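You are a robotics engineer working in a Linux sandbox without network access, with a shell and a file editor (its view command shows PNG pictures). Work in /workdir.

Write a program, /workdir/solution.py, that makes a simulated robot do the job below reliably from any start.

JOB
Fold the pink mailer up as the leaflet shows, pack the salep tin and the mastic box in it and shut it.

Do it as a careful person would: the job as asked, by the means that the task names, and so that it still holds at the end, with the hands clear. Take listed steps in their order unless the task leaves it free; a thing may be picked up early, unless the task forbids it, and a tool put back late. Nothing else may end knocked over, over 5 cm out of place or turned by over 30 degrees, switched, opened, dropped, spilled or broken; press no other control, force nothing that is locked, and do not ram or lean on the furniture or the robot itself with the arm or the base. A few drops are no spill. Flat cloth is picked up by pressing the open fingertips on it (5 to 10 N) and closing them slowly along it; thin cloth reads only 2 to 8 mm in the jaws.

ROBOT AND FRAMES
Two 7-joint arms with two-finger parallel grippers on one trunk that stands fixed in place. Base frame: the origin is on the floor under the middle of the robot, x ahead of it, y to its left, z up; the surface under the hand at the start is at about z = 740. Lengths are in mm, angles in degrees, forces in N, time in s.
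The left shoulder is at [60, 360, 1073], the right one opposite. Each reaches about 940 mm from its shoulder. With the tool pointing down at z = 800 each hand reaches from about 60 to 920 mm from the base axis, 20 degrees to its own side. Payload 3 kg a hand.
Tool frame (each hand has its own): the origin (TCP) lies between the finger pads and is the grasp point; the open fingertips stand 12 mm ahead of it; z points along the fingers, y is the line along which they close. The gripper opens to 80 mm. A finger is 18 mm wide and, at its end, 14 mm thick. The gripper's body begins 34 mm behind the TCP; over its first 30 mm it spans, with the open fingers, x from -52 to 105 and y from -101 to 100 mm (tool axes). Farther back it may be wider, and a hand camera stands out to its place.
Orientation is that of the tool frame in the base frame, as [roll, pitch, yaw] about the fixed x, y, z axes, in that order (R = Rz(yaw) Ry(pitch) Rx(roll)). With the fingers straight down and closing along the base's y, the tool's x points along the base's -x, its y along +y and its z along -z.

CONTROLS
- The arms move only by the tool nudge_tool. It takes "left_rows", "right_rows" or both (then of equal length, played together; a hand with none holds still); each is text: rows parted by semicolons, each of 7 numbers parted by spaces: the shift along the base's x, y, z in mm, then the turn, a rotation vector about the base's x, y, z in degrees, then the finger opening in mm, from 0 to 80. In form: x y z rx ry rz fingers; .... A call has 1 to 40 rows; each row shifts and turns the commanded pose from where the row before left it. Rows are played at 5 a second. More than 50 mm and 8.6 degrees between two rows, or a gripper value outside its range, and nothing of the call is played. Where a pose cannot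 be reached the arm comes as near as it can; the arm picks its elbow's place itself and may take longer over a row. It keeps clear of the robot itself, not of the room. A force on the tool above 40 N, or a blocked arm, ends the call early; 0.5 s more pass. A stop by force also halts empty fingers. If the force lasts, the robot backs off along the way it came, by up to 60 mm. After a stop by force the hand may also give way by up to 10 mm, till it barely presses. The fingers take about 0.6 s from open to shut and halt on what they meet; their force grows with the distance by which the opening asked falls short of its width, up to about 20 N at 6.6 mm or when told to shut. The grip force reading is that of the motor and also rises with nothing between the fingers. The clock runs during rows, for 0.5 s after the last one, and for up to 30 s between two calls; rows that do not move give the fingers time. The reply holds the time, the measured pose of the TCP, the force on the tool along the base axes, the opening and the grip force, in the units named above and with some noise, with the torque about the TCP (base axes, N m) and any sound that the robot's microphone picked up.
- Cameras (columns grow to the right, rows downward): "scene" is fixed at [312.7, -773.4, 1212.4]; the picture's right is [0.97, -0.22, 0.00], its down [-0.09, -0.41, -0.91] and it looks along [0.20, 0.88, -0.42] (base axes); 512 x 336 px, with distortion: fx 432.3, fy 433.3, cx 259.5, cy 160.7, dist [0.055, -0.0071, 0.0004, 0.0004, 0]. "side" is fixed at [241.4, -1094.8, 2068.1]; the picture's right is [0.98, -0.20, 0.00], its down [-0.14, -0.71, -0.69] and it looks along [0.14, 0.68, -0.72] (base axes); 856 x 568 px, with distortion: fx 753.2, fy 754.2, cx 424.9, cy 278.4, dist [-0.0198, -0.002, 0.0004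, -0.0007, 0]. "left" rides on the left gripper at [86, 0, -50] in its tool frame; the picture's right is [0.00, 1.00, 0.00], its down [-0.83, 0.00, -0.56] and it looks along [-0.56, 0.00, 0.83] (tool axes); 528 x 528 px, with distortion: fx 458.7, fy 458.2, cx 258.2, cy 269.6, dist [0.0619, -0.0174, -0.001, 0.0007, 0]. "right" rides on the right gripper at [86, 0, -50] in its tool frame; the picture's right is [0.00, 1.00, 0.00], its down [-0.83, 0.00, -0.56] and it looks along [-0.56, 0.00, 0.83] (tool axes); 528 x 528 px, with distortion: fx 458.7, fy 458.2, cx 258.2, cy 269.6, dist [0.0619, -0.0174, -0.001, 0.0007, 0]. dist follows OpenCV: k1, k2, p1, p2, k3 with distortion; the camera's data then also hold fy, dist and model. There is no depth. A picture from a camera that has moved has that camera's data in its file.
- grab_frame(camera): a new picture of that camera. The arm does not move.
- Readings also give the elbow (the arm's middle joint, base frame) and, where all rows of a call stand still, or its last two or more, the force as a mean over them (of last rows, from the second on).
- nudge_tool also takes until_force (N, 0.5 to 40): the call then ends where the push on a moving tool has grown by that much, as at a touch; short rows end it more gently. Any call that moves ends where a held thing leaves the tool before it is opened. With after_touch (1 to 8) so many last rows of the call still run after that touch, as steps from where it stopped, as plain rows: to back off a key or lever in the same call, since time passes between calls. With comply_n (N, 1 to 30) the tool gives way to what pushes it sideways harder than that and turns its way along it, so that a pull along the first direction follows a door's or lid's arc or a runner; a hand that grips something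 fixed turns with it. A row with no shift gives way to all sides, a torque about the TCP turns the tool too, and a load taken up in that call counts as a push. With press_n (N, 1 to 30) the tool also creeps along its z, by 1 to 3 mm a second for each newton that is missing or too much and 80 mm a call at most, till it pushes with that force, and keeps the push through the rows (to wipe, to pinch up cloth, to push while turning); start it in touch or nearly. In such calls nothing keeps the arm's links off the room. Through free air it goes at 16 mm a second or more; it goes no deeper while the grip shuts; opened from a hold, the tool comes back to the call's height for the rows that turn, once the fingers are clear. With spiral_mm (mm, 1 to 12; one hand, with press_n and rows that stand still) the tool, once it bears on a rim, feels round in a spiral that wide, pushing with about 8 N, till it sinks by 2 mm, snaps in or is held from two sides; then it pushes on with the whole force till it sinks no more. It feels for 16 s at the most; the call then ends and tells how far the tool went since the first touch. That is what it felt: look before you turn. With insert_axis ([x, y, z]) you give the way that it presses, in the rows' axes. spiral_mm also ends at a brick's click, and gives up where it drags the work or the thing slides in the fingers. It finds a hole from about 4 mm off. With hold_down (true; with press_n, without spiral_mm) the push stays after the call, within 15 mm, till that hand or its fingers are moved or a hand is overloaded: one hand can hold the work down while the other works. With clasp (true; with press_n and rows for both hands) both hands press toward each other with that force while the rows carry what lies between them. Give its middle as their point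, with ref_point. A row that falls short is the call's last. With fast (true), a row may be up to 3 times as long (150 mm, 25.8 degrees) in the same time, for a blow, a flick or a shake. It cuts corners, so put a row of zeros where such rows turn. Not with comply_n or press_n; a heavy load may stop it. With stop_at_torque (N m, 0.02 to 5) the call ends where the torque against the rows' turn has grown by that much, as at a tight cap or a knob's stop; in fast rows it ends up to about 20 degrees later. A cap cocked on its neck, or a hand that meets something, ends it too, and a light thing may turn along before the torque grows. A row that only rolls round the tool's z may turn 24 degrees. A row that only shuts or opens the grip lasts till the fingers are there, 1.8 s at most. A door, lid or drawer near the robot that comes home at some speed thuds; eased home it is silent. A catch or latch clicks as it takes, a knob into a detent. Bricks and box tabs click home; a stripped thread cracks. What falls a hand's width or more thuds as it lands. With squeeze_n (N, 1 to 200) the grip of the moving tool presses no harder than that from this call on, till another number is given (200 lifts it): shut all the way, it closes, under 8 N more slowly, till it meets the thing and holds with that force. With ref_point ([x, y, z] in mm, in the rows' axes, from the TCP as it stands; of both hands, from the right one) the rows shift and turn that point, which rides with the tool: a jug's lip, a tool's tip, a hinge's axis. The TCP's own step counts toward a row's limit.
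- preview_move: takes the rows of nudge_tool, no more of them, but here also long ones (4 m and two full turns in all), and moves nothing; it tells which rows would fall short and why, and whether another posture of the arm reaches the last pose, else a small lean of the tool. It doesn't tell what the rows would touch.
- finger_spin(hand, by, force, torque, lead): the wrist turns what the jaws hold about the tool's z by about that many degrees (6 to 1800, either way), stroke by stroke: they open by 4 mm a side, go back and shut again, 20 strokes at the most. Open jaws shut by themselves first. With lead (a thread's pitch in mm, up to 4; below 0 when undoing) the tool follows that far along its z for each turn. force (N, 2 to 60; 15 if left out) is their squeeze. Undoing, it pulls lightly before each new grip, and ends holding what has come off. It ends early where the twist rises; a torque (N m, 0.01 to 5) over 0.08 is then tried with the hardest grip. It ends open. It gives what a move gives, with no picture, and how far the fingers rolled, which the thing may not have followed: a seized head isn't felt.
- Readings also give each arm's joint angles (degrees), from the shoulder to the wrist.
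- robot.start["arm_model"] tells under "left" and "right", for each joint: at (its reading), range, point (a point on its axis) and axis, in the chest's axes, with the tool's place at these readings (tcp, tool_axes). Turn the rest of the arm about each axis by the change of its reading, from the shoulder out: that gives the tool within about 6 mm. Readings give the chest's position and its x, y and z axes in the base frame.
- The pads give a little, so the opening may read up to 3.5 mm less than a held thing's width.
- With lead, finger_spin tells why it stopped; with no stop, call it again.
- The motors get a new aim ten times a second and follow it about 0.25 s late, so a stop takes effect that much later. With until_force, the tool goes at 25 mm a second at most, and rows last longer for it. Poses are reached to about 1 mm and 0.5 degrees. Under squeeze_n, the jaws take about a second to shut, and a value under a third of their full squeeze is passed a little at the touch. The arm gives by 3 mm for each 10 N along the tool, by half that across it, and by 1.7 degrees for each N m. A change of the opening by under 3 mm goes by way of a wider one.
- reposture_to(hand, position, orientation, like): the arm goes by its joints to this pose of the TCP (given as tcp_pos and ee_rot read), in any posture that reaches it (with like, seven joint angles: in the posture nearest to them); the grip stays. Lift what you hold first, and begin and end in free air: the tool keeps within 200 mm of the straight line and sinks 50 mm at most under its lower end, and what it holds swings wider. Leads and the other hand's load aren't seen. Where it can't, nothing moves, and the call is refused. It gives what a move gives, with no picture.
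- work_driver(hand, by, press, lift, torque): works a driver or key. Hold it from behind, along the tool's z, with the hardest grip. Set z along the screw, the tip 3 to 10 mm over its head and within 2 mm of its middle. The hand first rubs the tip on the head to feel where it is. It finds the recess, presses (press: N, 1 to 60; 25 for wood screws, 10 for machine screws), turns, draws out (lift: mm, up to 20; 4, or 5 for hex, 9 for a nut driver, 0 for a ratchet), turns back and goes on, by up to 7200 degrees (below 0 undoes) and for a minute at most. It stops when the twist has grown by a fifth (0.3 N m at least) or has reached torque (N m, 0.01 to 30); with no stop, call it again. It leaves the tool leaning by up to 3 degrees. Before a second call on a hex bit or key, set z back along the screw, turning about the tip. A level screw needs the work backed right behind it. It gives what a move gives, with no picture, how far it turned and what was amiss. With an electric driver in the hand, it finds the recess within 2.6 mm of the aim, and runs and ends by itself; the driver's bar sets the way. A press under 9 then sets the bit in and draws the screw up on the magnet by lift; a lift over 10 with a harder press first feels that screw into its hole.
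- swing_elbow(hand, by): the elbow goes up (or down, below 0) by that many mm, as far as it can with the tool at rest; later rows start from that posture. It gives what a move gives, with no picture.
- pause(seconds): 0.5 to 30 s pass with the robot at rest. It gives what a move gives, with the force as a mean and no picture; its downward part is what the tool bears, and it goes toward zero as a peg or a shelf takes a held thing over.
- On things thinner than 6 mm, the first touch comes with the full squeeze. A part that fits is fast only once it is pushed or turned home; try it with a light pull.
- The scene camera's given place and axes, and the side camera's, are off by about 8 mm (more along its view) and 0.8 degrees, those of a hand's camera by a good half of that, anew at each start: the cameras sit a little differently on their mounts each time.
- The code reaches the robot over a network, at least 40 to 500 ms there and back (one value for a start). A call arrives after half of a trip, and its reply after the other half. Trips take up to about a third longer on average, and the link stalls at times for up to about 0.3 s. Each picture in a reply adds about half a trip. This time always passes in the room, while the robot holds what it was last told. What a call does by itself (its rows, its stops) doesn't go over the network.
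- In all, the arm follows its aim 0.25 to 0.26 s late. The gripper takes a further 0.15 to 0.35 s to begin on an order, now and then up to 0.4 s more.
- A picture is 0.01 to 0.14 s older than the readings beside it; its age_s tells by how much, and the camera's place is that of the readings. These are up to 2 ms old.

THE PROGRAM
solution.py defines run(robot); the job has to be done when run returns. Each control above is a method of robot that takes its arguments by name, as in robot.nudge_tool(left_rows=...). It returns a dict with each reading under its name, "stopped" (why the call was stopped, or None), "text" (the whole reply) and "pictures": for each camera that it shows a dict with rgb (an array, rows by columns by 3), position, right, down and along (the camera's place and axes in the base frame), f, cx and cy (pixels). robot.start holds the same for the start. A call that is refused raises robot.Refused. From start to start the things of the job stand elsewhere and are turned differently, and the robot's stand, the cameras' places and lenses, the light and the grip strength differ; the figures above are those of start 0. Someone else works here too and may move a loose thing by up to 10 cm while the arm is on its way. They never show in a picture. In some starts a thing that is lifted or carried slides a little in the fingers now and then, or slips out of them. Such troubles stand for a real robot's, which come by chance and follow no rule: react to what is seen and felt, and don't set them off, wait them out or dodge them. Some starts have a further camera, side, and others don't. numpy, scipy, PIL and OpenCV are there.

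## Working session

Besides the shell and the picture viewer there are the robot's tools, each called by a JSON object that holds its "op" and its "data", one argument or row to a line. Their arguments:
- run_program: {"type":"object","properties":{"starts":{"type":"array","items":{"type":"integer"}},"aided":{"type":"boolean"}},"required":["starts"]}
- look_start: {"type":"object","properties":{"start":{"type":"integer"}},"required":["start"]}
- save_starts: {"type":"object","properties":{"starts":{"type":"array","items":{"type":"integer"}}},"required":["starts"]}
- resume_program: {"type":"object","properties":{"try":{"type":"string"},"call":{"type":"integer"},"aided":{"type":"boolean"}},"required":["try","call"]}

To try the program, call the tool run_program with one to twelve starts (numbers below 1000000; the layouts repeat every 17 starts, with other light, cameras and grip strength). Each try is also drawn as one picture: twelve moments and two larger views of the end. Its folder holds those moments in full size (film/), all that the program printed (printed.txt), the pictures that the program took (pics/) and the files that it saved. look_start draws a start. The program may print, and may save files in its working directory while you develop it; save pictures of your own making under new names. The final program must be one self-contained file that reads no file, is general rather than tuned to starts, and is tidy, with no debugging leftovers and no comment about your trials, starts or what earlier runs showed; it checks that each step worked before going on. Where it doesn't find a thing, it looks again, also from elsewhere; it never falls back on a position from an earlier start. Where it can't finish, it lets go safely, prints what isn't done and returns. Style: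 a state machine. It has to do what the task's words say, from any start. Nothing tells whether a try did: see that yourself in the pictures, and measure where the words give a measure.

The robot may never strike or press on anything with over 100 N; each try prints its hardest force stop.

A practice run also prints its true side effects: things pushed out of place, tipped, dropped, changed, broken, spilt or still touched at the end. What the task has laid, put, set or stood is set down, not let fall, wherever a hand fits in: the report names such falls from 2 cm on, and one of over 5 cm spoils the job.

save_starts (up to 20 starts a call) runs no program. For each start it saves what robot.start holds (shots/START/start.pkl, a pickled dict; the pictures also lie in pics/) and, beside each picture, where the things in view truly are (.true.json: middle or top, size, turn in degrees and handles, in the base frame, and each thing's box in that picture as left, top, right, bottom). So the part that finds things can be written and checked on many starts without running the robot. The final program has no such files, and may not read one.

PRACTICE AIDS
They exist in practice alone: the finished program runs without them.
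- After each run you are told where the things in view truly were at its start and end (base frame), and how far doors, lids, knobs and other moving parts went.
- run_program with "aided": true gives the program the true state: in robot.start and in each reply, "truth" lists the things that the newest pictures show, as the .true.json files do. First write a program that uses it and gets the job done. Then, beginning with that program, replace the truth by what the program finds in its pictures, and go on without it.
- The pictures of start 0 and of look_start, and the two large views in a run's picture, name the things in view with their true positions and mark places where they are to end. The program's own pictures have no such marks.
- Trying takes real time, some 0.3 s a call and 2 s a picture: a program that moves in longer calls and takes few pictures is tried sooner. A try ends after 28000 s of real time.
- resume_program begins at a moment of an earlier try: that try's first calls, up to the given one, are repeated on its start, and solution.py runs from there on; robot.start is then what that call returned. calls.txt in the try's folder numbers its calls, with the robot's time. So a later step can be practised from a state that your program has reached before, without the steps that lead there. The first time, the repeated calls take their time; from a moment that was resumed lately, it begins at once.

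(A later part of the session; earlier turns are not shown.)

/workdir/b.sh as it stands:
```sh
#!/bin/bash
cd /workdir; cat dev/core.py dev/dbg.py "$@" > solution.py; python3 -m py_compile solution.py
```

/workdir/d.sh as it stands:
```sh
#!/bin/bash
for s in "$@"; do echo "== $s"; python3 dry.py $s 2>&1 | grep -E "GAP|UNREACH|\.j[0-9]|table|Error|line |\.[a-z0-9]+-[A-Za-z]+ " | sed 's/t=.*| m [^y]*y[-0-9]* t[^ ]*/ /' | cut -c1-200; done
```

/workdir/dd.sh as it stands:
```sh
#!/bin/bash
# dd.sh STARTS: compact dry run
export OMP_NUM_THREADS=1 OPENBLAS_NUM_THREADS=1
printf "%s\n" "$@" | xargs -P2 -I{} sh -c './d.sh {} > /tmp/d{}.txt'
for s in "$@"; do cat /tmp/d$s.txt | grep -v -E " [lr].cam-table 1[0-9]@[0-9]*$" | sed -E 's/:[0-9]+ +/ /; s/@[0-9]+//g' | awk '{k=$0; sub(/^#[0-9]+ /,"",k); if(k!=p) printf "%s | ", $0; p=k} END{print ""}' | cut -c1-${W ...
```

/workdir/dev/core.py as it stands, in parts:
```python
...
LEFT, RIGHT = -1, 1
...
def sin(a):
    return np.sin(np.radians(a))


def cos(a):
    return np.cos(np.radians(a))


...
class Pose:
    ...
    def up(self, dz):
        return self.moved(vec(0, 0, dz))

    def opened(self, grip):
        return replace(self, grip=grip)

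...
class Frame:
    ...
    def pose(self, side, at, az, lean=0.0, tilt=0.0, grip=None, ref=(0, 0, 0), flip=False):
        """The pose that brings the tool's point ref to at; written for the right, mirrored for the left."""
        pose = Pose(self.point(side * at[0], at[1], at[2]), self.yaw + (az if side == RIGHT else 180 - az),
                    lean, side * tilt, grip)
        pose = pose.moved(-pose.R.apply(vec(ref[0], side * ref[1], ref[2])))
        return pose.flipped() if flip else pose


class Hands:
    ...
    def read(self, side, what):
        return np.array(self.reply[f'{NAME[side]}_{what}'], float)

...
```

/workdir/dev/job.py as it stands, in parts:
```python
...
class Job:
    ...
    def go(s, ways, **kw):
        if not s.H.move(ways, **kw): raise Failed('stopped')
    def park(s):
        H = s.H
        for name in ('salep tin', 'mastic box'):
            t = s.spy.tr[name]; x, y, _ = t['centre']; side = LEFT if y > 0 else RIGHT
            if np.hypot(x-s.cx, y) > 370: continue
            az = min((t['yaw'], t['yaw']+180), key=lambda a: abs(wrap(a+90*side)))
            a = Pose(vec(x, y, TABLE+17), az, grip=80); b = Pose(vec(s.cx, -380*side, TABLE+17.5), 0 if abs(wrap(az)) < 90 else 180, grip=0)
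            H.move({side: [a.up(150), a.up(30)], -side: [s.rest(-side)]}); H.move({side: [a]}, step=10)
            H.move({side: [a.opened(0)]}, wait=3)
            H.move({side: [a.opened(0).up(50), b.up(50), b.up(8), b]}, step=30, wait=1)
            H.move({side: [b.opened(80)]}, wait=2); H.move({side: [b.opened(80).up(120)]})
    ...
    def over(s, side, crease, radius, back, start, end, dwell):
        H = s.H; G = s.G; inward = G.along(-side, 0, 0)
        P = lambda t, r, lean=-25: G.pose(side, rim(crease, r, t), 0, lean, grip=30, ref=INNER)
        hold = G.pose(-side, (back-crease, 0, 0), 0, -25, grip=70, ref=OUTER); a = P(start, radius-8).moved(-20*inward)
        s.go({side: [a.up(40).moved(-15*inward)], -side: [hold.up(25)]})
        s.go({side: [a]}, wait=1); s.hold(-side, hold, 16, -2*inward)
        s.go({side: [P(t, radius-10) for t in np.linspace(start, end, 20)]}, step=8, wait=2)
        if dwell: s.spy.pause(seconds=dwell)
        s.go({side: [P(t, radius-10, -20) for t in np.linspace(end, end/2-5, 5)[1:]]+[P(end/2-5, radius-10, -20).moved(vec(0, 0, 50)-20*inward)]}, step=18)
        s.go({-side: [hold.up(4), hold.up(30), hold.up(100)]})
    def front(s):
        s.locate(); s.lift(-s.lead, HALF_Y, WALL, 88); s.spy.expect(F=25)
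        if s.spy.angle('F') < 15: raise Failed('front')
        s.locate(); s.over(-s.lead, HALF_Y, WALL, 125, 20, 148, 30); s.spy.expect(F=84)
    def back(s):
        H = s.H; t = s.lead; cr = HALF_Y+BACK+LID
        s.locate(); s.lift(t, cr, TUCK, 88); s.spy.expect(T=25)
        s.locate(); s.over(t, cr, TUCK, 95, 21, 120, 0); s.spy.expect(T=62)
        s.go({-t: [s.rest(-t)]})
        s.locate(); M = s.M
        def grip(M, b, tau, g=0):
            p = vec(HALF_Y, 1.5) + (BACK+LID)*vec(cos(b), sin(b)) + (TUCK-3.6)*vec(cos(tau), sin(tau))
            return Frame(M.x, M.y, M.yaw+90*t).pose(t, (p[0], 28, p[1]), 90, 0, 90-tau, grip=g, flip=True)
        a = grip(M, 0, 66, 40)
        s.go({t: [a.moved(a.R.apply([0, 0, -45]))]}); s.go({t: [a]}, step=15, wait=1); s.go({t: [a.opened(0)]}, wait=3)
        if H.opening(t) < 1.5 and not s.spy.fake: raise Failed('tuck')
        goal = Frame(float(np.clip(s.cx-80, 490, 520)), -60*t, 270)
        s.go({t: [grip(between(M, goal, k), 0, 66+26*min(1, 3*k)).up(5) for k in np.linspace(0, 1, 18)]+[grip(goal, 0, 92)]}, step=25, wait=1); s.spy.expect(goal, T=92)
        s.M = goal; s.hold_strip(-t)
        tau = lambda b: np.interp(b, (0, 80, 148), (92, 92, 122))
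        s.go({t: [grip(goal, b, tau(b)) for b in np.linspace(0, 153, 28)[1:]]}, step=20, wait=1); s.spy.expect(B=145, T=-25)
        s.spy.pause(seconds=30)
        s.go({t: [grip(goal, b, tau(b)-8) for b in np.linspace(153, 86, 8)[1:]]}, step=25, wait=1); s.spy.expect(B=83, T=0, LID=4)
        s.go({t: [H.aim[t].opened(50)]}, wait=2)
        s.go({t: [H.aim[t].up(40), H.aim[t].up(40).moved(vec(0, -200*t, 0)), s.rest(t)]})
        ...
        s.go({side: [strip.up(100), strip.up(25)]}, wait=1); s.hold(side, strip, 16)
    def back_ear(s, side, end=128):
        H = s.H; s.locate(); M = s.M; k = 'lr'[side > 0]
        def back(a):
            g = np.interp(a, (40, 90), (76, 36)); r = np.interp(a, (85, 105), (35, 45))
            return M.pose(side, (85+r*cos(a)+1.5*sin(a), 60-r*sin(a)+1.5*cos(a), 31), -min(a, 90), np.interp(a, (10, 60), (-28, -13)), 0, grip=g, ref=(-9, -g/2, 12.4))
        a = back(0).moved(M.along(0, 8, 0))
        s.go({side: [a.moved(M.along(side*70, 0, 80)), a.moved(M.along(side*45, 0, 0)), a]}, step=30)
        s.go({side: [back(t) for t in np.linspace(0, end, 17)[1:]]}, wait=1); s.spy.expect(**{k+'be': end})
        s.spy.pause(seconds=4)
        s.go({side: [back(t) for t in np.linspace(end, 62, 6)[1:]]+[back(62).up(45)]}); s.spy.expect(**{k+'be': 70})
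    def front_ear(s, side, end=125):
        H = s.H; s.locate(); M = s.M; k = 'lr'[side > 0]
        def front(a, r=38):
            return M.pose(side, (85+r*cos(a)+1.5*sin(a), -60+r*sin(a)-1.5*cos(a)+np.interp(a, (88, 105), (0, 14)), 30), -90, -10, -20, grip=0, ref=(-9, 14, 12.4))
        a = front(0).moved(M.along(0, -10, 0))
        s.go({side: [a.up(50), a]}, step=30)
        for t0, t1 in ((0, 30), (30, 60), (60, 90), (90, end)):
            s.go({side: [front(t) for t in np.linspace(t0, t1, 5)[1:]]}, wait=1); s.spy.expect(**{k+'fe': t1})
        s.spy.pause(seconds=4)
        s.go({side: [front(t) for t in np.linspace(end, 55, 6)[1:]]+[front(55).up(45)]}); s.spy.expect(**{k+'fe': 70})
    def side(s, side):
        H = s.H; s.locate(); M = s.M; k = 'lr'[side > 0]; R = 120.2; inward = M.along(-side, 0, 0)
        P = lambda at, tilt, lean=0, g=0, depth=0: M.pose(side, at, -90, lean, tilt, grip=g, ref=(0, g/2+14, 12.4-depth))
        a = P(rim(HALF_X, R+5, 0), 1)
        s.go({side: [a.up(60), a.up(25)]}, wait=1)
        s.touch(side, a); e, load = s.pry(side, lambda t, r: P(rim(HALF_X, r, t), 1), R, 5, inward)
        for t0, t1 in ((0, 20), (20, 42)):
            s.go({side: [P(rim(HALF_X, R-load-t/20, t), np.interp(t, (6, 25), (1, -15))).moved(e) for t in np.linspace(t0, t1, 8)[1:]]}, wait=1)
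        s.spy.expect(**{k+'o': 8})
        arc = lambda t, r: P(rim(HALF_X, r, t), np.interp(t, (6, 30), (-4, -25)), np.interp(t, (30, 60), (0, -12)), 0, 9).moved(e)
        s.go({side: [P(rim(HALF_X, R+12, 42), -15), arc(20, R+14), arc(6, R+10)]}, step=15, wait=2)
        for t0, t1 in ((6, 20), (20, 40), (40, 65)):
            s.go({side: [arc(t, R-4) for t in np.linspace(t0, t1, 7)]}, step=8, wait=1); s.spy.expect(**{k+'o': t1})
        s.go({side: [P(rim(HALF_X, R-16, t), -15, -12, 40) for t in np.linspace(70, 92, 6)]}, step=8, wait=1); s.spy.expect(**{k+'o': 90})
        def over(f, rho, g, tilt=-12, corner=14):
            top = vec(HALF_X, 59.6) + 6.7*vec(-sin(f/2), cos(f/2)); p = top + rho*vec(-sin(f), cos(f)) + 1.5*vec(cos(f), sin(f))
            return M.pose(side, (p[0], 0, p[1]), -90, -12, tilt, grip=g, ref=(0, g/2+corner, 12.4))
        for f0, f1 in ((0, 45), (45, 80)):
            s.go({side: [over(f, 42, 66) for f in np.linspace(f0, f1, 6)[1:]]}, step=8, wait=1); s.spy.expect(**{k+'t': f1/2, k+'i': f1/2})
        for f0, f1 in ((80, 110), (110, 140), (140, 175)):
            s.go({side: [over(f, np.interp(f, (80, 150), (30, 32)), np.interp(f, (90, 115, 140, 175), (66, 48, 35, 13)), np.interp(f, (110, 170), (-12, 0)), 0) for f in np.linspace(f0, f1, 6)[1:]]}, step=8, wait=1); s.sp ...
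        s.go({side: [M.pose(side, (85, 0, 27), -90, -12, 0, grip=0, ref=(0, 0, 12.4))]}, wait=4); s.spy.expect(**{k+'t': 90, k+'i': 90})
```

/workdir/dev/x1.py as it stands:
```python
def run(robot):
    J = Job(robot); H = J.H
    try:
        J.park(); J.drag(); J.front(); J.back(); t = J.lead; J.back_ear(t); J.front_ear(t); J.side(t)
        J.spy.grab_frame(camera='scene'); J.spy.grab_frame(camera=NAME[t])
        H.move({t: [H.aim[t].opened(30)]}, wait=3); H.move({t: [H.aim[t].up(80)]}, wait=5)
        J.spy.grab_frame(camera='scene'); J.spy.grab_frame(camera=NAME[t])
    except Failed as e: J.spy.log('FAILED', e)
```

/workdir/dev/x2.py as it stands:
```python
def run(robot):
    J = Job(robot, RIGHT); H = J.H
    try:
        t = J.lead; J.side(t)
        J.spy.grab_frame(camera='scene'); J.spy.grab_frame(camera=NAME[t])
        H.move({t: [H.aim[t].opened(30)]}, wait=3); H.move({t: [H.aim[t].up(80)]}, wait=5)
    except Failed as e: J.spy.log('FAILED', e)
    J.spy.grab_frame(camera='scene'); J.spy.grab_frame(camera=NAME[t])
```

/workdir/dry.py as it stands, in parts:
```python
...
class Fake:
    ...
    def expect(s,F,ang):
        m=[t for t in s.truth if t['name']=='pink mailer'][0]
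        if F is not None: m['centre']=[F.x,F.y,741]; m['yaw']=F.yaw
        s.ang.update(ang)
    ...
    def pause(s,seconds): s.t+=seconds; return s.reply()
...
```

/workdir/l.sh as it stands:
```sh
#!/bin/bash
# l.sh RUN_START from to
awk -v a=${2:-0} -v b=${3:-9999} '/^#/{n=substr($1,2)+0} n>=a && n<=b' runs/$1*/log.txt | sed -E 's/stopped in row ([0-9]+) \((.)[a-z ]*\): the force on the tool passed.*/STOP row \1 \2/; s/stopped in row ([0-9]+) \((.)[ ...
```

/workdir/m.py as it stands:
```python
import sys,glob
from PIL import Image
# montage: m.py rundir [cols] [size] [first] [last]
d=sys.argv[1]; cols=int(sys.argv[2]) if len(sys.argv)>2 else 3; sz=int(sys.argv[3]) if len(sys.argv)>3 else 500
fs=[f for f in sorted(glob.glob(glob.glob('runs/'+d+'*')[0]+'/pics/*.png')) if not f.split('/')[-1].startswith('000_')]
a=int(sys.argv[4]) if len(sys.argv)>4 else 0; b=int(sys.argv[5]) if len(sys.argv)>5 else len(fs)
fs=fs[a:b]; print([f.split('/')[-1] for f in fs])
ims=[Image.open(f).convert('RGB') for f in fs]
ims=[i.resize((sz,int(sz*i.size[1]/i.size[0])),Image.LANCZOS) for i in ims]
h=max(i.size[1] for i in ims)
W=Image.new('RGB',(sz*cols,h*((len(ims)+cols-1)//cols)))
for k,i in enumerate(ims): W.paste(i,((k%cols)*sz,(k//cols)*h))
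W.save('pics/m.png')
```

View /workdir/pics/m.png

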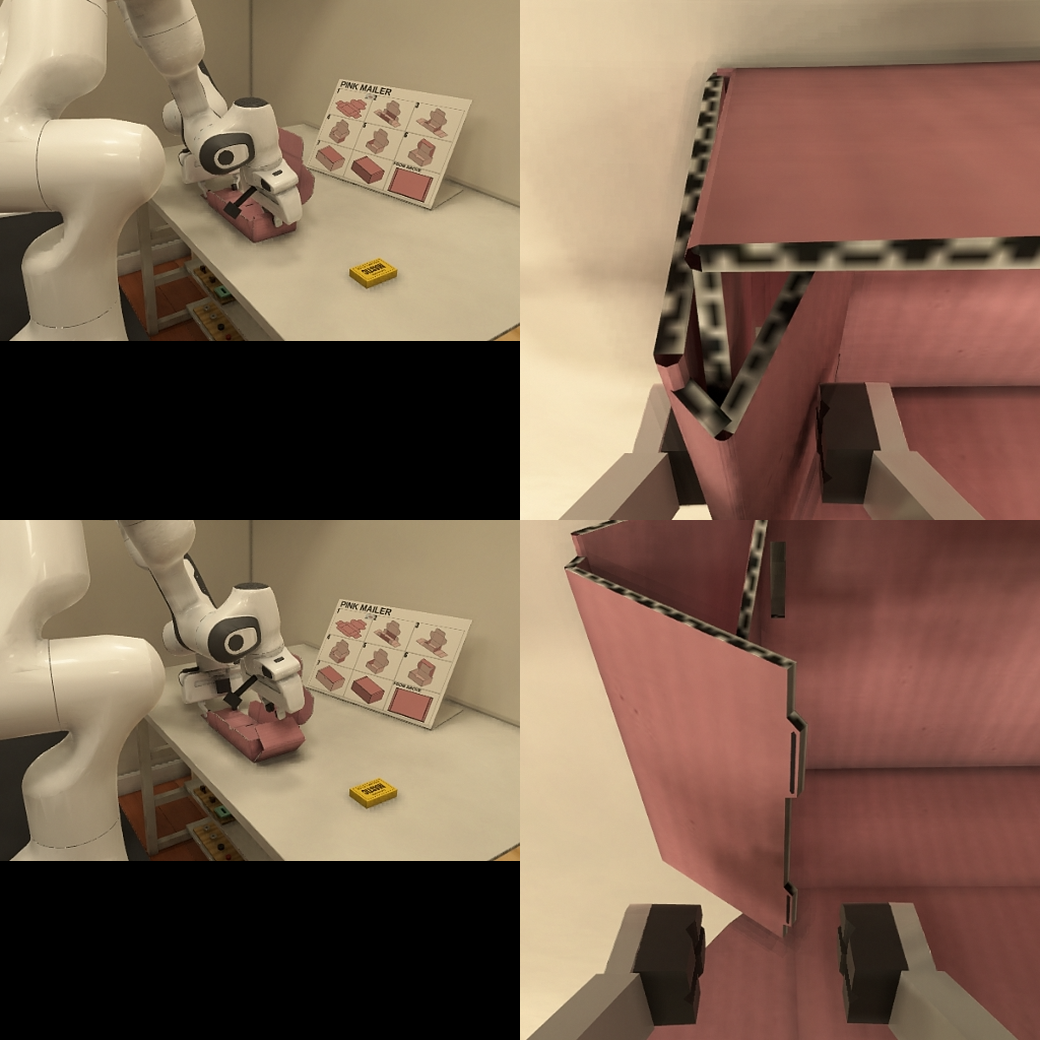

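```bash
cd /workdir && python3 - <<'E'
s=open('dev/job.py').read()
a=s.index("        for f0, f1 in ((80, 110), (110, 140), (140, 175)):")
new='''        for f0, f1 in ((80, 110), (110, 140), (140, 160)):
            s.go({side: [over(f, np.interp(f, (80, 120), (38, 43)), np.interp(f, (90, 115, 140, 160), (66, 54, 42, 28)), np.interp(f, (110, 155), (-12, 0)), 0) for f in np.linspace(f0, f1, 6)[1:]]}, step=8, wait=1); s.spy.expect(**{k+'t': f1/2, k+'i': f1/2})
        for z, g in ((33, 26), (31, 26), (31, 18), (31, 0), (28, 0)):
            s.go({side: [M.pose(side, (90.5-max(g, 10)/2, 0, z), -90, -12, 0, grip=g)]}, wait=4); s.spy.expect(**{k+'t': 90, k+'i': 90})
'''
s=s[:a]+new
open('dev/job.py','w').write(s)
E
./b.sh dev/job.py dev/x2.py
```

```text
(no output)
```

{"op": "resume_program", "data": {
  "try": "043_start15",
  "call": 94,
  "aided": true
}}

```text
start 15: the program ran to its end; ended at 313 s after 20 calls; force stops 1, the hardest at 40 N; side effects: parcel right side is still touched; parcel right inner is still touched; parcel left inner is still touched; picture: runs/045_start15/film.png
truly, at the start (base frame, mm): pink mailer middle [599.0, 77.0, 741.0], turned 180.0 degrees; salep tin middle [537.0, 322.0, 748.0], turned 17.0 degrees; pink mailer inside top [599.0, 73.0, 743.0], turned 180.0 degrees; mastic box middle [590.0, -238.0, 748.0], turned 162.0 degrees; pink mailer tuck flap middle [598.0, -173.0, 741.0], turned to -0.0 degrees (shut 90.0, open 0.0); pink mailer lid middle [598.0, -93.0, 741.0], turned to -0.0 degrees (shut 90.0, open 0.0); pink mailer right lid wing middle [500.0, -93.0, 741.0], turned to 0.0 degrees (shut 90.0, open 0.0); pink mailer back wall middle [599.0, -9.0, 741.0], turned to -0.0 degrees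 (shut 90.0, open 0.0); pink mailer left lid wing middle [697.0, -94.0, 741.0], turned to 0.0 degrees (shut 90.0, open 0.0); pink mailer right front ear middle [489.0, 161.0, 741.0], turned to -0.0 degrees (shut 90.0, open 0.0); pink mailer right back ear middle [489.0, -7.0, 741.0], turned to 0.0 degrees (shut 90.0, open 0.0); pink mailer front wall middle [599.0, 162.0, 741.0], turned to 0.0 degrees (shut 90.0, open 0.0); pink mailer left back ear middle [709.0, -8.0, 741.0], turned to 0.0 degrees (shut 90.0, open 0.0); pink mailer right outer wall middle [482.0, 77.0, 741.0], turned to -0.0 degrees (shut 90.0, open 0.0); pink mailer right wall top middle [449.0, 77.0, 741.0], turned to 0.0 degrees (shut 90.0, open 0.0); pink mailer right inner wall middle [417.0, 77.0, 741.0], turned to 0.0 degrees (shut 90.0, open 0.0)
truly, at the end (base frame, mm): pink mailer middle [518.0, -61.0, 741.0], turned -90.0 degrees; pink mailer inside top [522.0, -61.0, 743.0], turned -90.0 degrees; mastic box middle [599.0, -381.0, 748.0], turned 179.0 degrees; pink mailer right inner wall middle [518.0, -129.0, 781.0], turned to 101.6 degrees (shut 90.0, open 0.0); pink mailer left inner wall middle [518.0, 121.0, 741.0], turned to 0.1 degrees (shut 90.0, open 0.0); pink mailer right outer wall middle [518.0, -150.0, 771.0], turned to 88.8 degrees (shut 90.0, open 0.0); pink mailer right wall top middle [518.0, -148.0, 802.0], turned to 44.3 degrees (shut 90.0, open 0.0); pink mailer left wall top middle [518.0, 89.0, 742.0], turned to -0.1 degrees (shut 90.0, open 0.0); pink mailer right front ear middle [480.0, -146.0, 774.0], turned to 89.2 degrees (shut 90.0, open 0.0); pink mailer right back ear middle [557.0, -146.0, 774.0], turned to 89.1 degrees (shut 90.0, open 0.0); pink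 mailer left outer wall middle [518.0, 57.0, 742.0], turned to 0.0 degrees (shut 90.0, open 0.0); pink mailer front wall middle [455.0, -61.0, 769.0], turned to 76.9 degrees (shut 90.0, open 0.0); pink mailer left back ear middle [581.0, 49.0, 768.0], turned to -1.0 degrees (shut 90.0, open 0.0); pink mailer left front ear middle [455.0, 49.0, 768.0], turned to -0.5 degrees (shut 90.0, open 0.0); pink mailer back wall middle [582.0, -61.0, 770.0], turned to 75.9 degrees (shut 90.0, open 0.0); pink mailer right lid wing middle [595.0, -159.0, 853.0], turned to 0.2 degrees (shut 90.0, open 0.0)
truly, parts that move: pink mailer tuck flap turns from 90 (shut) to 0 (open) degrees: -0 at the start, -0 to -0 on the way, -0 at the end; pink mailer lid turns from 90 (shut) to 0 (open) degrees: -0 at the start, -0 to 7.6 on the way, 7.6 at the end; pink mailer right lid wing turns from 90 (shut) to 0 (open) degrees: 0 at the start, 0 to 0.2 on the way, 0.2 at the end; pink mailer back wall turns from 90 (shut) to 0 (open) degrees: -0 at the start, -0 to 80.4 on the way, 75.9 at the end; pink mailer left lid wing turns from 90 (shut) to 0 (open) degrees: 0 at the start, 0 to 0.2 on the way, 0.2 at the end; pink mailer right front ear turns from 90 (shut) to 0 (open) degrees: -0 at the start, -0 to 104.6 on the way, 89.2 at the end; pink mailer right back ear turns from 90 (shut) to 0 (open) degrees: 0 at the start, 0 to 104 on the way, 89.1 at the end; pink mailer front wall turns from 90 (shut) to 0 (open) degrees: 0 at the start, 0 to 80.8 on the way, 76.9 at the end
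```

```bash
cd /workdir && W=210 ./l.sh 045_start15 12; python3 m.py 045 2 520
```

```text
12 side R[154.5 0.9 102.7] f[0.7 -0.3 0.2] g0 | LID=8 rfe=78 lbe=-1 rbe=78 lo=2 ro=54 rt=9 ri=8 | m 519 -60 744 y-90 t2 
13 side R[123.4 -0.5 107.9] f[-0.1 -0.4 0.6] g39 | LID=8 rfe=88 lbe=-1 rbe=88 ro=86 rt=7 ri=6 | m 519 -60 y-90 
14 side R[107.0 -0.1 99.1] f[1.4 1.5 0.9] g65 | B=75 LID=8 rfe=105 lbe=-1 rbe=103 ro=94 rt=23 ri=13 | m 519 -61 y-90 
15 side R[92.2 -0.1 75.9] f[0.3 0.1 2.5] g65 | F=76 B=76 rfe=102 lbe=-1 rbe=102 ro=93 rt=57 ri=17 | m 519 -61 y-90 
16 side R[73.6 -0.7 56.6] f[-0.0 -1.1 3.0] g56 | F=77 B=76 rfe=104 lbe=-1 rbe=104 ro=93 rt=56 ri=54 | m 519 -61 y-90 
17 side R[74.6 -1.9 41.4] f[-1.5 -0.1 5.6] g42 | F=77 B=76 rfe=90 lbe=-1 rbe=90 ro=89 rt=48 ri=92 | m 519 -61 y-90 
18 side R[74.0 -1.3 40.2] f[1.6 -1.5 4.4] g35 | F=77 B=76 rfe=89 lbe=-1 rbe=89 ro=89 rt=45 ri=99 | m 518 -61 y-90 STOP row 3 l
FAILED stopped
19 run | F=77 B=76 rfe=89 lbe=-1 rbe=89 ro=89 rt=45 ri=99 | m 518 -61 y-90 scene
20 run | F=77 B=76 rfe=89 lbe=-1 rbe=89 ro=89 rt=45 ri=102 | m 518 -61 y-90 right
['146_scene.png', '147_right.png']
```

```bash
cd /workdir && grep -n "#18" runs/045_start15/log.txt; cat runs/045_start15/printed.txt | tail -5
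```

```text
19:#18 side:360 t=312 R[74.0 -1.3 40.2] f[1.6 -1.5 4.4] g35.3 | F=77 B=76 rfe=89 lbe=-1 rbe=89 ro=89 rt=45 ri=99 | m 518 -61 741 y-90 t0 stopped in row 3 (left hand): the force on the tool passed its limit at 40 N (the readings are from after the stop); the commanded pose is now the measured one
```

View /workdir/pics/m.png

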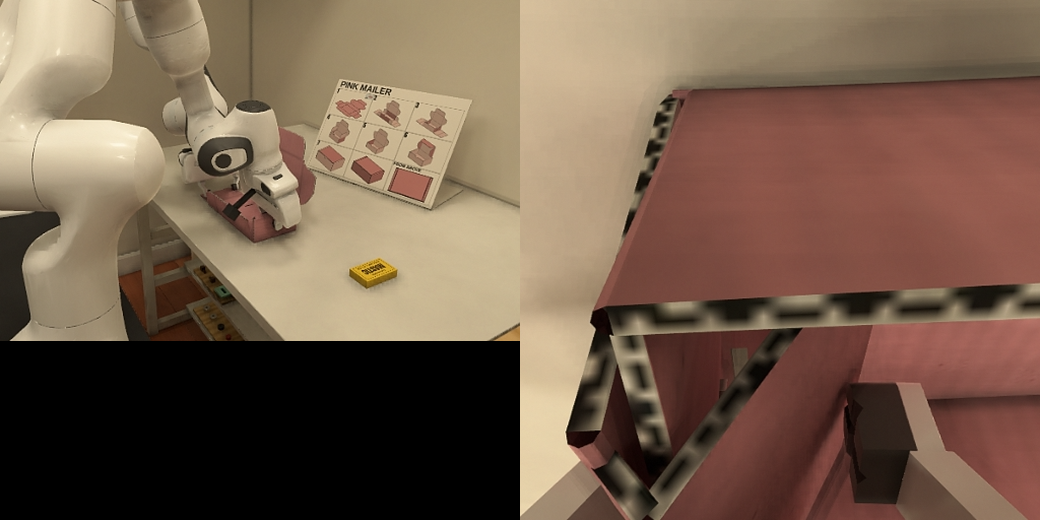

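```bash
cd /workdir && python3 - <<'E'
s=open('dev/job.py').read()
s=s.replace("""(110, 140), (140, 160)):
""","""(110, 140), (140, 160)):
            if f0 == 110: s.go({-side: [H.aim[-side].up(12), H.aim[-side].up(40)]})
""")
open('dev/job.py','w').write(s)
E
./b.sh dev/job.py dev/x2.py
```

```text
(no output)
```

{"op": "resume_program", "data": {
  "try": "043_start15",
  "call": 94,
  "aided": true
}}

```text
start 15: the program ran to its end; ended at 331 s after 30 calls; force stops 0; side effects: parcel right side is still touched; parcel right inner is still touched; parcel right roll is still touched; picture: runs/046_start15/film.png
truly, at the start (base frame, mm): pink mailer middle [599.0, 77.0, 741.0], turned 180.0 degrees; salep tin middle [537.0, 322.0, 748.0], turned 17.0 degrees; pink mailer inside top [599.0, 73.0, 743.0], turned 180.0 degrees; mastic box middle [590.0, -238.0, 748.0], turned 162.0 degrees; pink mailer tuck flap middle [598.0, -173.0, 741.0], turned to -0.0 degrees (shut 90.0, open 0.0); pink mailer lid middle [598.0, -93.0, 741.0], turned to -0.0 degrees (shut 90.0, open 0.0); pink mailer right lid wing middle [500.0, -93.0, 741.0], turned to 0.0 degrees (shut 90.0, open 0.0); pink mailer back wall middle [599.0, -9.0, 741.0], turned to -0.0 degrees (shut 90.0, open 0.0); pink mailer left lid wing middle [697.0, -94.0, 741.0], turned to 0.0 degrees (shut 90.0, open 0.0); pink mailer right front ear middle [489.0, 161.0, 741.0], turned to -0.0 degrees (shut 90.0, open 0.0); pink mailer right back ear middle [489.0, -7.0, 741.0], turned to 0.0 degrees (shut 90.0, open 0.0); pink mailer front wall middle [599.0, 162.0, 741.0], turned to 0.0 degrees (shut 90.0, open 0.0); pink mailer left back ear middle [709.0, -8.0, 741.0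], turned to 0.0 degrees (shut 90.0, open 0.0); pink mailer right outer wall middle [482.0, 77.0, 741.0], turned to -0.0 degrees (shut 90.0, open 0.0); pink mailer right wall top middle [449.0, 77.0, 741.0], turned to 0.0 degrees (shut 90.0, open 0.0); pink mailer right inner wall middle [417.0, 77.0, 741.0], turned to 0.0 degrees (shut 90.0, open 0.0)
truly, at the end (base frame, mm): pink mailer middle [510.0, -77.0, 790.0], turned -88.0 degrees; mastic box middle [599.0, -381.0, 748.0], turned 179.0 degrees; pink mailer right inner wall middle [526.0, -138.0, 840.0], turned to 103.9 degrees (shut 90.0, open 0.0); pink mailer right outer wall middle [523.0, -160.0, 833.0], turned to 87.9 degrees (shut 90.0, open 0.0); pink mailer right wall top middle [533.0, -153.0, 862.0], turned to 41.8 degrees (shut 90.0, open 0.0); pink mailer right front ear middle [489.0, -155.0, 846.0], turned to 89.1 degrees (shut 90.0, open 0.0); pink mailer left inner wall middle [506.0, 102.0, 762.0], turned to 0.5 degrees (shut 90.0, open 0.0); pink mailer right back ear middle [558.0, -157.0, 822.0], turned to 89.0 degrees (shut 90.0, open 0.0); pink mailer left wall top middle [506.0, 70.0, 766.0], turned to 0.6 degrees (shut 90.0, open 0.0); pink mailer left outer wall middle [507.0, 38.0, 770.0], turned to 2.0 degrees (shut 90.0, open 0.0); pink mailer front wall middle [462.0, -71.0, 836.0], turned to 81.2 degrees (shut 90.0, open 0.0); pink mailer right lid wing middle [615.0, -156.0, 890.0], turned to 0.1 degrees (shut 90.0, open 0.0); pink mailer back wall middle [577.0, -74.0, 797.0], turned to 81.1 degrees (shut 90.0, open 0.0); pink mailer left back ear middle [573.0, 34.0, 776.0], turned to -1.0 degrees (shut 90.0, open 0.0); pink mailer left front ear middle [458.0, 37.0, 816.0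], turned to -0.5 degrees (shut 90.0, open 0.0); pink mailer lid middle [611.0, -59.0, 872.0], turned to 6.8 degrees (shut 90.0, open 0.0)
truly, parts that move: pink mailer tuck flap turns from 90 (shut) to 0 (open) degrees: -0 at the start, -0 to -0 on the way, -0 at the end; pink mailer lid turns from 90 (shut) to 0 (open) degrees: -0 at the start, -0 to 7.6 on the way, 6.8 at the end; pink mailer right lid wing turns from 90 (shut) to 0 (open) degrees: 0 at the start, 0 to 0.2 on the way, 0.1 at the end; pink mailer back wall turns from 90 (shut) to 0 (open) degrees: -0 at the start, -0 to 81.2 on the way, 81.1 at the end; pink mailer left lid wing turns from 90 (shut) to 0 (open) degrees: 0 at the start, 0 to 0.2 on the way, 0.2 at the end; pink mailer right front ear turns from 90 (shut) to 0 (open) degrees: -0 at the start, -0 to 104.8 on the way, 89.1 at the end; pink mailer right back ear turns from 90 (shut) to 0 (open) degrees: 0 at the start, 0 to 104.3 on the way, 89 at the end; pink mailer front wall turns from 90 (shut) to 0 (open) degrees: 0 at the start, 0 to 81.2 on the way, 81.2 at the end
```

```bash
cd /workdir && W=250 ./l.sh 046_start15 15; python3 m.py 046 2 520
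```

```text
15 side R[92.9 -0.4 76.4] f[0.8 -0.7 2.5] g65 | F=77 B=76 rfe=102 lbe=-1 rbe=103 ro=93 rt=58 ri=15 | m 519 -60 y-90 
16 side R[73.3 -0.5 57.0] f[1.1 -0.0 3.5] g56 | F=77 B=76 rfe=105 lbe=-1 rbe=104 ro=93 rt=57 ri=52 | m 519 -61 y-90 
17 side L[-183.1 -1.8 49.9] f[-0.3 -0.9 -0.9] g69 | F=77 B=76 rfe=101 lbe=-1 rbe=102 ro=93 rt=58 ri=52 | m 519 -60 y-90 
18 side R[69.8 -2.2 41.5] f[-0.5 0.3 2.8] g42 | F=77 B=76 rfe=94 lbe=-1 rbe=94 ro=90 rt=49 ri=87 | m 519 -67 y-89 
19 side R[75.6 -2.4 37.5] f[2.1 -2.6 13.0] g30 | F=77 B=76 rfe=89 lbe=-1 rbe=89 ro=89 rt=44 ri=108 | m 519 -65 y-90 
20 side R[76.3 -2.8 36.3] f[3.1 -3.5 10.7] g28 | F=78 B=77 rfe=89 lbe=-1 rbe=89 ro=89 rt=43 ri=110 | m 521 -64 y-90 
21 side R[76.9 -1.9 35.2] f[4.6 -1.7 13.8] g27 | F=78 B=78 rfe=89 lbe=-1 rbe=89 ro=89 rt=45 ri=111 | m 521 -63 y-89 
22 side R[78.7 -2.1 34.6] f[-0.1 0.3 10.4] g23 | F=79 B=79 rfe=89 lbe=-1 rbe=89 ro=89 rt=47 ri=113 | m 521 -63 y-89 
23 side R[81.2 -2.2 34.3] f[0.3 -0.0 11.4] g16 | F=80 B=80 rfe=90 lbe=-1 rbe=90 ro=90 rt=46 ri=121 | m 521 -65 y-89 
24 side R[84.5 -2.0 33.5] f[5.4 -4.3 20.1] g9 | F=81 B=81 rfe=90 lbe=-1 rbe=90 ro=90 rt=54 ri=123 | m 521 -65 y-89 
25 run | F=81 B=81 rfe=90 lbe=-1 rbe=90 ro=90 rt=54 ri=123 | m 521 -65 y-89 scene
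26 run | F=81 B=81 rfe=90 lbe=-1 rbe=90 ro=90 rt=55 ri=123 | m 521 -65 y-89 right
27 run R[83.7 -1.5 34.0] f[-1.4 1.3 2.6] g30 | F=81 B=81 rfe=89 lbe=-1 rbe=89 ro=90 rt=50 ri=114 | m 521 -66 y-90 
28 run R[69.7 9.2 107.1] f[-0.6 0.8 0.4] g30 | F=81 B=81 rfe=89 lbe=-1 rbe=89 lo=2 ro=88 rt=42 ri=104 | m 510 -77 790 y-88 t22 
29 run | F=81 B=81 LID=7 rfe=89 lbe=-1 rbe=89 lo=2 ro=88 rt=42 ri=104 | m 510 -77 790 y-88 t22 scene
30 run | F=81 B=81 LID=7 rfe=89 lbe=-1 rbe=89 lo=2 ro=88 rt=42 ri=104 | m 510 -77 790 y-88 t22 right
['153_scene.png', '154_right.png', '157_scene.png', '158_right.png']
```

View /workdir/pics/m.png

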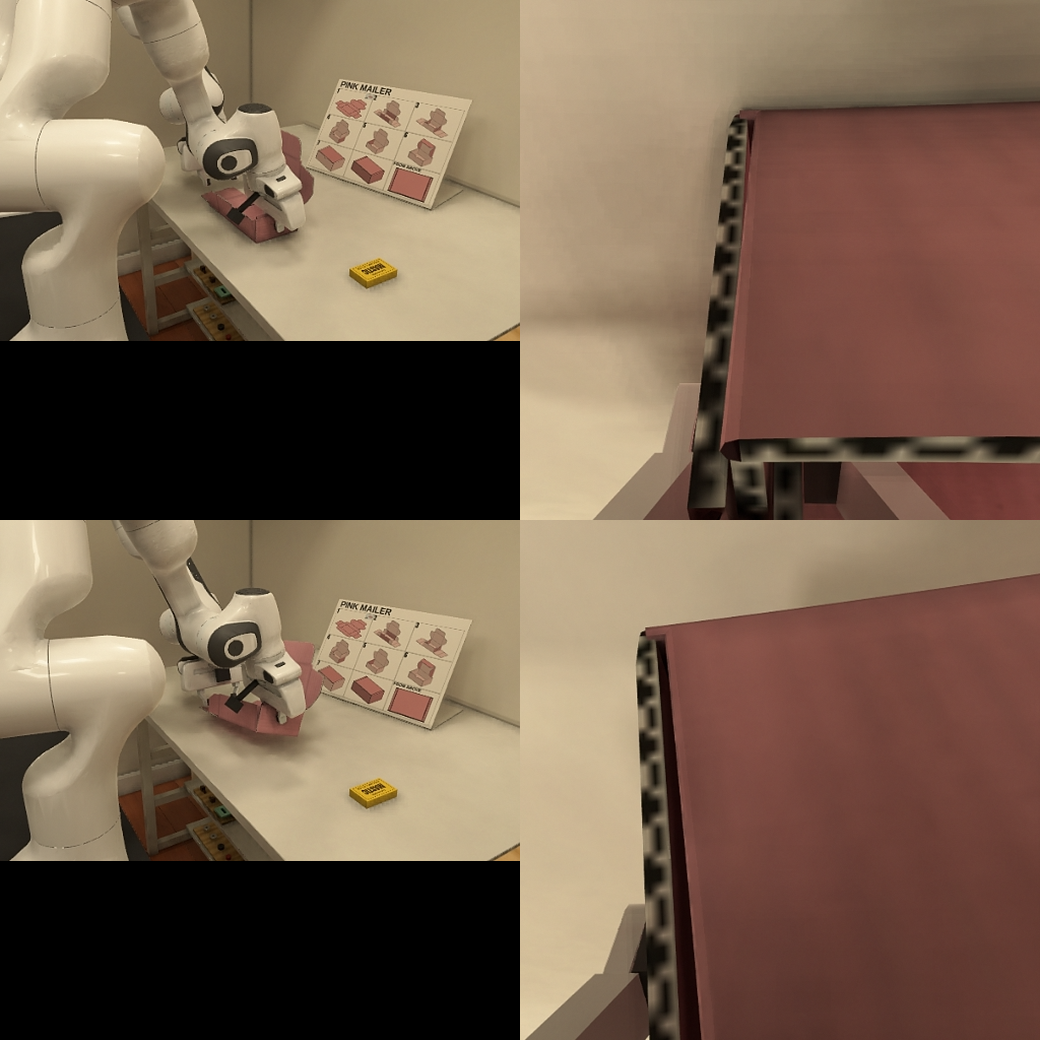

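```bash
cd /workdir && python3 - <<'E'
s=open('dev/job.py').read()
s=s.replace("        if dwell: s.spy.pause(seconds=dwell)\n","        s.dwell(dwell)\n")
s=s.replace("    def park(s):","""    def dwell(s, seconds):
        while seconds > 0: s.spy.pause(seconds=min(30, seconds)); seconds -= 30
    def park(s):""")
s=s.replace("125, 20, 148, 30)","125, 24, 146, s.P[0])").replace("        s.spy.pause(seconds=30)\n","        s.dwell(s.P[1])\n")
s=s.replace("def back_ear(s, side, end=128)","def back_ear(s, side, end=150)").replace("def front_ear(s, side, end=125)","def front_ear(s, side, end=150)")
s=s.replace("np.interp(a, (10, 60), (-28, -13)), 0, grip=g","np.interp(a, (10, 60, 100, 140), (-28, -15, -15, -24)), 0, grip=g")
s=s.replace("""            return M.pose(side, (85+r*cos(a)+1.5*sin(a), -60+r*sin(a)-1.5*cos(a)+np.interp(a, (88, 105), (0, 14)), 30), -90, -10, -20, grip=0, ref=(-9, 14, 12.4))""",
"""            return M.pose(side, (85+r*cos(a)+1.5*sin(a), -58+r*sin(a)-1.5*cos(a)+np.interp(a, (88, 105), (0, 2)), 30), -90, -10, -20, grip=0, ref=(np.interp(a, (88, 105), (-9, 9)), 14, 12.4))""")
s=s.replace("60-r*sin(a)+1.5*cos(a), 31)","58.5-r*sin(a)+1.5*cos(a), 31)")
s=s.replace("s.spy.pause(seconds=4)","s.dwell(6)")
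s=s.replace("np.linspace(end, 62, 6)[1:]]+[back(62).up(45)]","np.linspace(end, 70, 8)[1:]]+[back(70).up(45)]").replace("np.linspace(end, 55, 6)[1:]]+[front(55).up(45)]","np.linspace(end, 65, 9)[1:]]+[front(65).up(45)]")
s=s.replace("for t0, t1 in ((0, 30), (30, 60), (60, 90), (90, end)):\n            s.go({side: [front(t) for t in np.linspace(t0, t1, 5)[1:]]}","for t0, t1 in ((0, 75), (75, end)):\n            s.go({side: [front(t) for t in np.linspace(t0, t1, 10)[1:]]}")
s=s.replace("((33, 26), (31, 26), (31, 18), (31, 0), (28, 0))","((35, 26), (35, 18), (35, 0), (31, 0), (28, 0))")
open('dev/job.py','w').write(s)
s=open('dev/x1.py').read()
s=s.replace("J = Job(robot); H = J.H","J = Job(robot); H = J.H; J.P = (45, 90) if J.lead == RIGHT else (90, 180)").replace("opened(30)","opened(70)")
open('dev/x1.py','w').write(s)
E
./b.sh dev/job.py dev/x1.py; W=900 ./dd.sh 15 9
```

```text
== 15 | #60 back_ear r.cam-F 2 | #82 side r.slab-rt 4; r.slab-ri 4 | #83 side r.slab-rt -1; r.slab-ri -1; r.slab-ro 1 | #84 side r.slab-ro 3; r.slab-rt 2; r.slab-ri 2 | #85 side r.slab-ro 3; r.slab-rt 3; r.slab-ri 3 | #87 side r.slab-ro -1; r.slab-rt -1; r.slab-ri -1 | #88 side r.slab-rfe 2; r.slab-ro -4; r.slab-rt -3; r.slab-ri -3 | #91 run r.slab-rfe 2; r.slab-ro -4; r.slab-rt -3; r.slab-ri -3 | 
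== 9 | #25 over GAP 0 l.fore/r.fore | #29 over GAP 1 r.fore/l.fore | #64 back_ear l.cam-F 2 | #86 side l.slab-lt 4; l.slab-li 4 | #87 side l.slab-lt -1; l.slab-li -1; l.slab-lo 1 | #88 side l.slab-lo 3; l.slab-lt 2; l.slab-li 2 | #89 side l.slab-lo 3; l.slab-lt 3; l.slab-li 3 | #91 side l.slab-lo -1; l.slab-lt -1; l.slab-li -1 | #92 side l.slab-lfe 2; l.slab-lo -4; l.slab-lt -3; l.slab-li -3 | #95 run l.slab-lfe 2; l.slab-lo -4; l.slab-lt -3; l.slab-li -3 | 
```

{"op": "run_program", "data": {
  "starts": [15,9],
  "aided": true
}}

```text
start 15: the program ran to its end; ended at 419 s after 129 calls; force stops 0; side effects: none; picture: runs/047_start15/film.png
truly, at the start (base frame, mm): pink mailer middle [599.0, 77.0, 741.0], turned 180.0 degrees; salep tin middle [537.0, 322.0, 748.0], turned 17.0 degrees; pink mailer inside top [599.0, 73.0, 743.0], turned 180.0 degrees; mastic box middle [590.0, -238.0, 748.0], turned 162.0 degrees; pink mailer tuck flap middle [598.0, -173.0, 741.0], turned to -0.0 degrees (shut 90.0, open 0.0); pink mailer lid middle [598.0, -93.0, 741.0], turned to -0.0 degrees (shut 90.0, open 0.0); pink mailer right lid wing middle [500.0, -93.0, 741.0], turned to 0.0 degrees (shut 90.0, open 0.0); pink mailer back wall middle [599.0, -9.0, 741.0], turned to -0.0 degrees (shut 90.0, open 0.0); pink mailer left lid wing middle [697.0, -94.0, 741.0], turned to 0.0 degrees (shut 90.0, open 0.0); pink mailer right front ear middle [489.0, 161.0, 741.0], turned to -0.0 degrees (shut 90.0, open 0.0); pink mailer right back ear middle [489.0, -7.0, 741.0], turned to 0.0 degrees (shut 90.0, open 0.0); pink mailer front wall middle [599.0, 162.0, 741.0], turned to 0.0 degrees (shut 90.0, open 0.0); pink mailer left back ear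 middle [709.0, -8.0, 741.0], turned to 0.0 degrees (shut 90.0, open 0.0); pink mailer right outer wall middle [482.0, 77.0, 741.0], turned to -0.0 degrees (shut 90.0, open 0.0); pink mailer right wall top middle [449.0, 77.0, 741.0], turned to 0.0 degrees (shut 90.0, open 0.0); pink mailer right inner wall middle [417.0, 77.0, 741.0], turned to 0.0 degrees (shut 90.0, open 0.0)
truly, at the end (base frame, mm): pink mailer middle [522.0, -61.0, 741.0], turned -89.0 degrees; salep tin middle [598.0, 380.0, 748.0], turned 0.0 degrees; pink mailer inside top [526.0, -60.0, 743.0], turned -89.0 degrees; mastic box middle [599.0, -381.0, 748.0], turned 179.0 degrees; pink mailer right inner wall middle [523.0, -159.0, 806.0], turned to 71.3 degrees (shut 90.0, open 0.0); pink mailer left inner wall middle [519.0, 121.0, 743.0], turned to 0.3 degrees (shut 90.0, open 0.0); pink mailer left wall top middle [520.0, 89.0, 742.0], turned to 0.4 degrees (shut 90.0, open 0.0); pink mailer right wall top middle [523.0, -185.0, 791.0], turned to 31.3 degrees (shut 90.0, open 0.0); pink mailer right lid wing middle [591.0, -158.0, 855.0], turned to 0.3 degrees (shut 90.0, open 0.0); pink mailer left outer wall middle [520.0, 57.0, 742.0], turned to 0.9 degrees (shut 90.0, open 0.0); pink mailer right front ear middle [487.0, -149.0, 773.0], turned to 83.9 degrees (shut 90.0, open 0.0); pink mailer right back ear middle [559.0, -147.0, 773.0], turned to 84.9 degrees (shut 90.0, open 0.0); pink mailer right outer wall middle [523.0, -167.0, 765.0], turned to 52.3 degrees (shut 90.0, open 0.0); pink mailer left front ear middle [459.0, 48.0, 769.0], turned to -0.5 degrees (shut 90.0, open 0.0); pink mailer left back ear middle [582.0, 50.0, 769.0], turned to -1.0 degrees (shut 90.0, open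 0.0); pink mailer lid middle [590.0, -60.0, 854.0], turned to 7.1 degrees (shut 90.0, open 0.0)
truly, parts that move: pink mailer tuck flap turns from 90 (shut) to 0 (open) degrees: -0 at the start, -35.9 to 117.4 on the way, -1.4 at the end; pink mailer lid turns from 90 (shut) to 0 (open) degrees: -0 at the start, -0 to 21.6 on the way, 7.1 at the end; pink mailer right lid wing turns from 90 (shut) to 0 (open) degrees: 0 at the start, 0 to 0.4 on the way, 0.3 at the end; pink mailer back wall turns from 90 (shut) to 0 (open) degrees: -0 at the start, -0 to 139.5 on the way, 81 at the end; pink mailer left lid wing turns from 90 (shut) to 0 (open) degrees: 0 at the start, 0 to 0.3 on the way, 0.2 at the end; pink mailer right front ear turns from 90 (shut) to 0 (open) degrees: -0 at the start, -10.6 to 142.9 on the way, 83.9 at the end; pink mailer right back ear turns from 90 (shut) to 0 (open) degrees: 0 at the start, -1.1 to 145.1 on the way, 84.9 at the end; pink mailer front wall turns from 90 (shut) to 0 (open) degrees: 0 at the start, 0 to 141.5 on the way, 81.2 at the end

start 9: the program ran to its end; ended at 533 s after 116 calls; force stops 0; side effects: parcel left side is still touched; parcel left inner is still touched; picture: runs/047_start9/film.png
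truly, at the start (base frame, mm): pink mailer middle [505.0, -98.0, 741.0], turned -55.0 degrees; salep tin middle [405.0, 304.0, 748.0], turned -161.0 degrees; pink mailer inside top [508.0, -96.0, 743.0], turned -55.0 degrees; mastic box middle [366.0, -429.0, 748.0], turned 97.0 degrees; pink mailer left lid wing middle [588.0, 80.0, 741.0], turned to 0.0 degrees (shut 90.0, open 0.0); pink mailer tuck flap middle [710.0, 45.0, 741.0], turned to -0.0 degrees (shut 90.0, open 0.0); pink mailer lid middle [644.0, -1.0, 741.0], turned to -0.0 degrees (shut 90.0, open 0.0); pink mailer left back ear middle [511.0, 40.0, 741.0], turned to 0.0 degrees (shut 90.0, open 0.0); pink mailer right inner wall middle [609.0, -247.0, 741.0], turned to 0.0 degrees (shut 90.0, open 0.0); pink mailer right wall top middle [591.0, -221.0, 741.0], turned to 0.0 degrees (shut 90.0, open 0.0); pink mailer right front ear middle [499.0, -236.0, 741.0], turned to -0.0 degrees (shut 90.0, open 0.0); pink mailer right outer wall middle [572.0, -195.0, 741.0], turned to -0.0 degrees (shut 90.0, open 0.0); pink mailer back wall middle [575.0, -49.0, 741.0], turned to -0.0 degrees (shut 90.0, open 0.0); pink mailer right lid wing middle [701.0, -81.0, 741.0], turned to 0.0 degrees (shut 90.0, open 0.0); pink mailer right back ear middle [637.0, -140.0, 741.0], turned to 0.0 degrees (shut 90.0, open 0.0); pink mailer left outer wall middle [438.0, -2.0, 741.0], turned to -0.0 degrees (shut 90.0, open 0.0)
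truly, at the end (base frame, mm): pink mailer middle [491.0, 60.0, 742.0], turned -90.0 degrees; salep tin middle [529.0, 380.0, 748.0], turned -180.0 degrees; pink mailer inside top [495.0, 60.0, 743.0], turned -90.0 degrees; mastic box middle [366.0, -429.0, 748.0], turned 97.0 degrees; pink mailer left inner wall middle [491.0, 131.0, 780.0], turned to 109.2 degrees (shut 90.0, open 0.0); pink mailer left outer wall middle [491.0, 149.0, 771.0], turned to 89.2 degrees (shut 90.0, open 0.0); pink mailer left wall top middle [491.0, 147.0, 803.0], turned to 41.3 degrees (shut 90.0, open 0.0); pink mailer left front ear middle [455.0, 145.0, 773.0], turned to 89.4 degrees (shut 90.0, open 0.0); pink mailer left back ear middle [530.0, 145.0, 775.0], turned to 89.3 degrees (shut 90.0, open 0.0); pink mailer right inner wall middle [491.0, -121.0, 742.0], turned to 0.3 degrees (shut 90.0, open 0.0); pink mailer right wall top middle [491.0, -90.0, 742.0], turned to -0.3 degrees (shut 90.0, open 0.0); pink mailer right outer wall middle [491.0, -57.0, 742.0], turned to 0.5 degrees (shut 90.0, open 0.0); pink mailer front wall middle [430.0, 60.0, 770.0], turned to 82.0 degrees (shut 90.0, open 0.0); pink mailer right front ear middle [430.0, -50.0, 769.0], turned to -0.4 degrees (shut 90.0, open 0.0); pink mailer back wall middle [554.0, 60.0, 770.0], turned to 76.5 degrees (shut 90.0, open 0.0); pink mailer right back ear middle [554.0, -50.0, 768.0], turned to -1.0 degrees (shut 90.0, open 0.0)
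truly, parts that move: pink mailer left lid wing turns from 90 (shut) to 0 (open) degrees: 0 at the start, 0 to 0.2 on the way, 0.2 at the end; pink mailer tuck flap turns from 90 (shut) to 0 (open) degrees: -0 at the start, -36.4 to 120.1 on the way, -1.6 at the end; pink mailer lid turns from 90 (shut) to 0 (open) degrees: -0 at the start, -0 to 21.4 on the way, 7.4 at the end; pink mailer left back ear turns from 90 (shut) to 0 (open) degrees: 0 at the start, -1.1 to 145.3 on the way, 89.3 at the end; pink mailer right inner wall turns from 90 (shut) to 0 (open) degrees: 0 at the start, 0 to 1.2 on the way, 0.3 at the end; pink mailer right wall top turns from 90 (shut) to 0 (open) degrees: 0 at the start, -0.3 to 0.8 on the way, -0.3 at the end; pink mailer right front ear turns from 90 (shut) to 0 (open) degrees: -0 at the start, -10.8 to -0 on the way, -0.4 at the end; pink mailer right outer wall turns from 90 (shut) to 0 (open) degrees: -0 at the start, -2.7 to 2.2 on the way, 0.5 at the end
```

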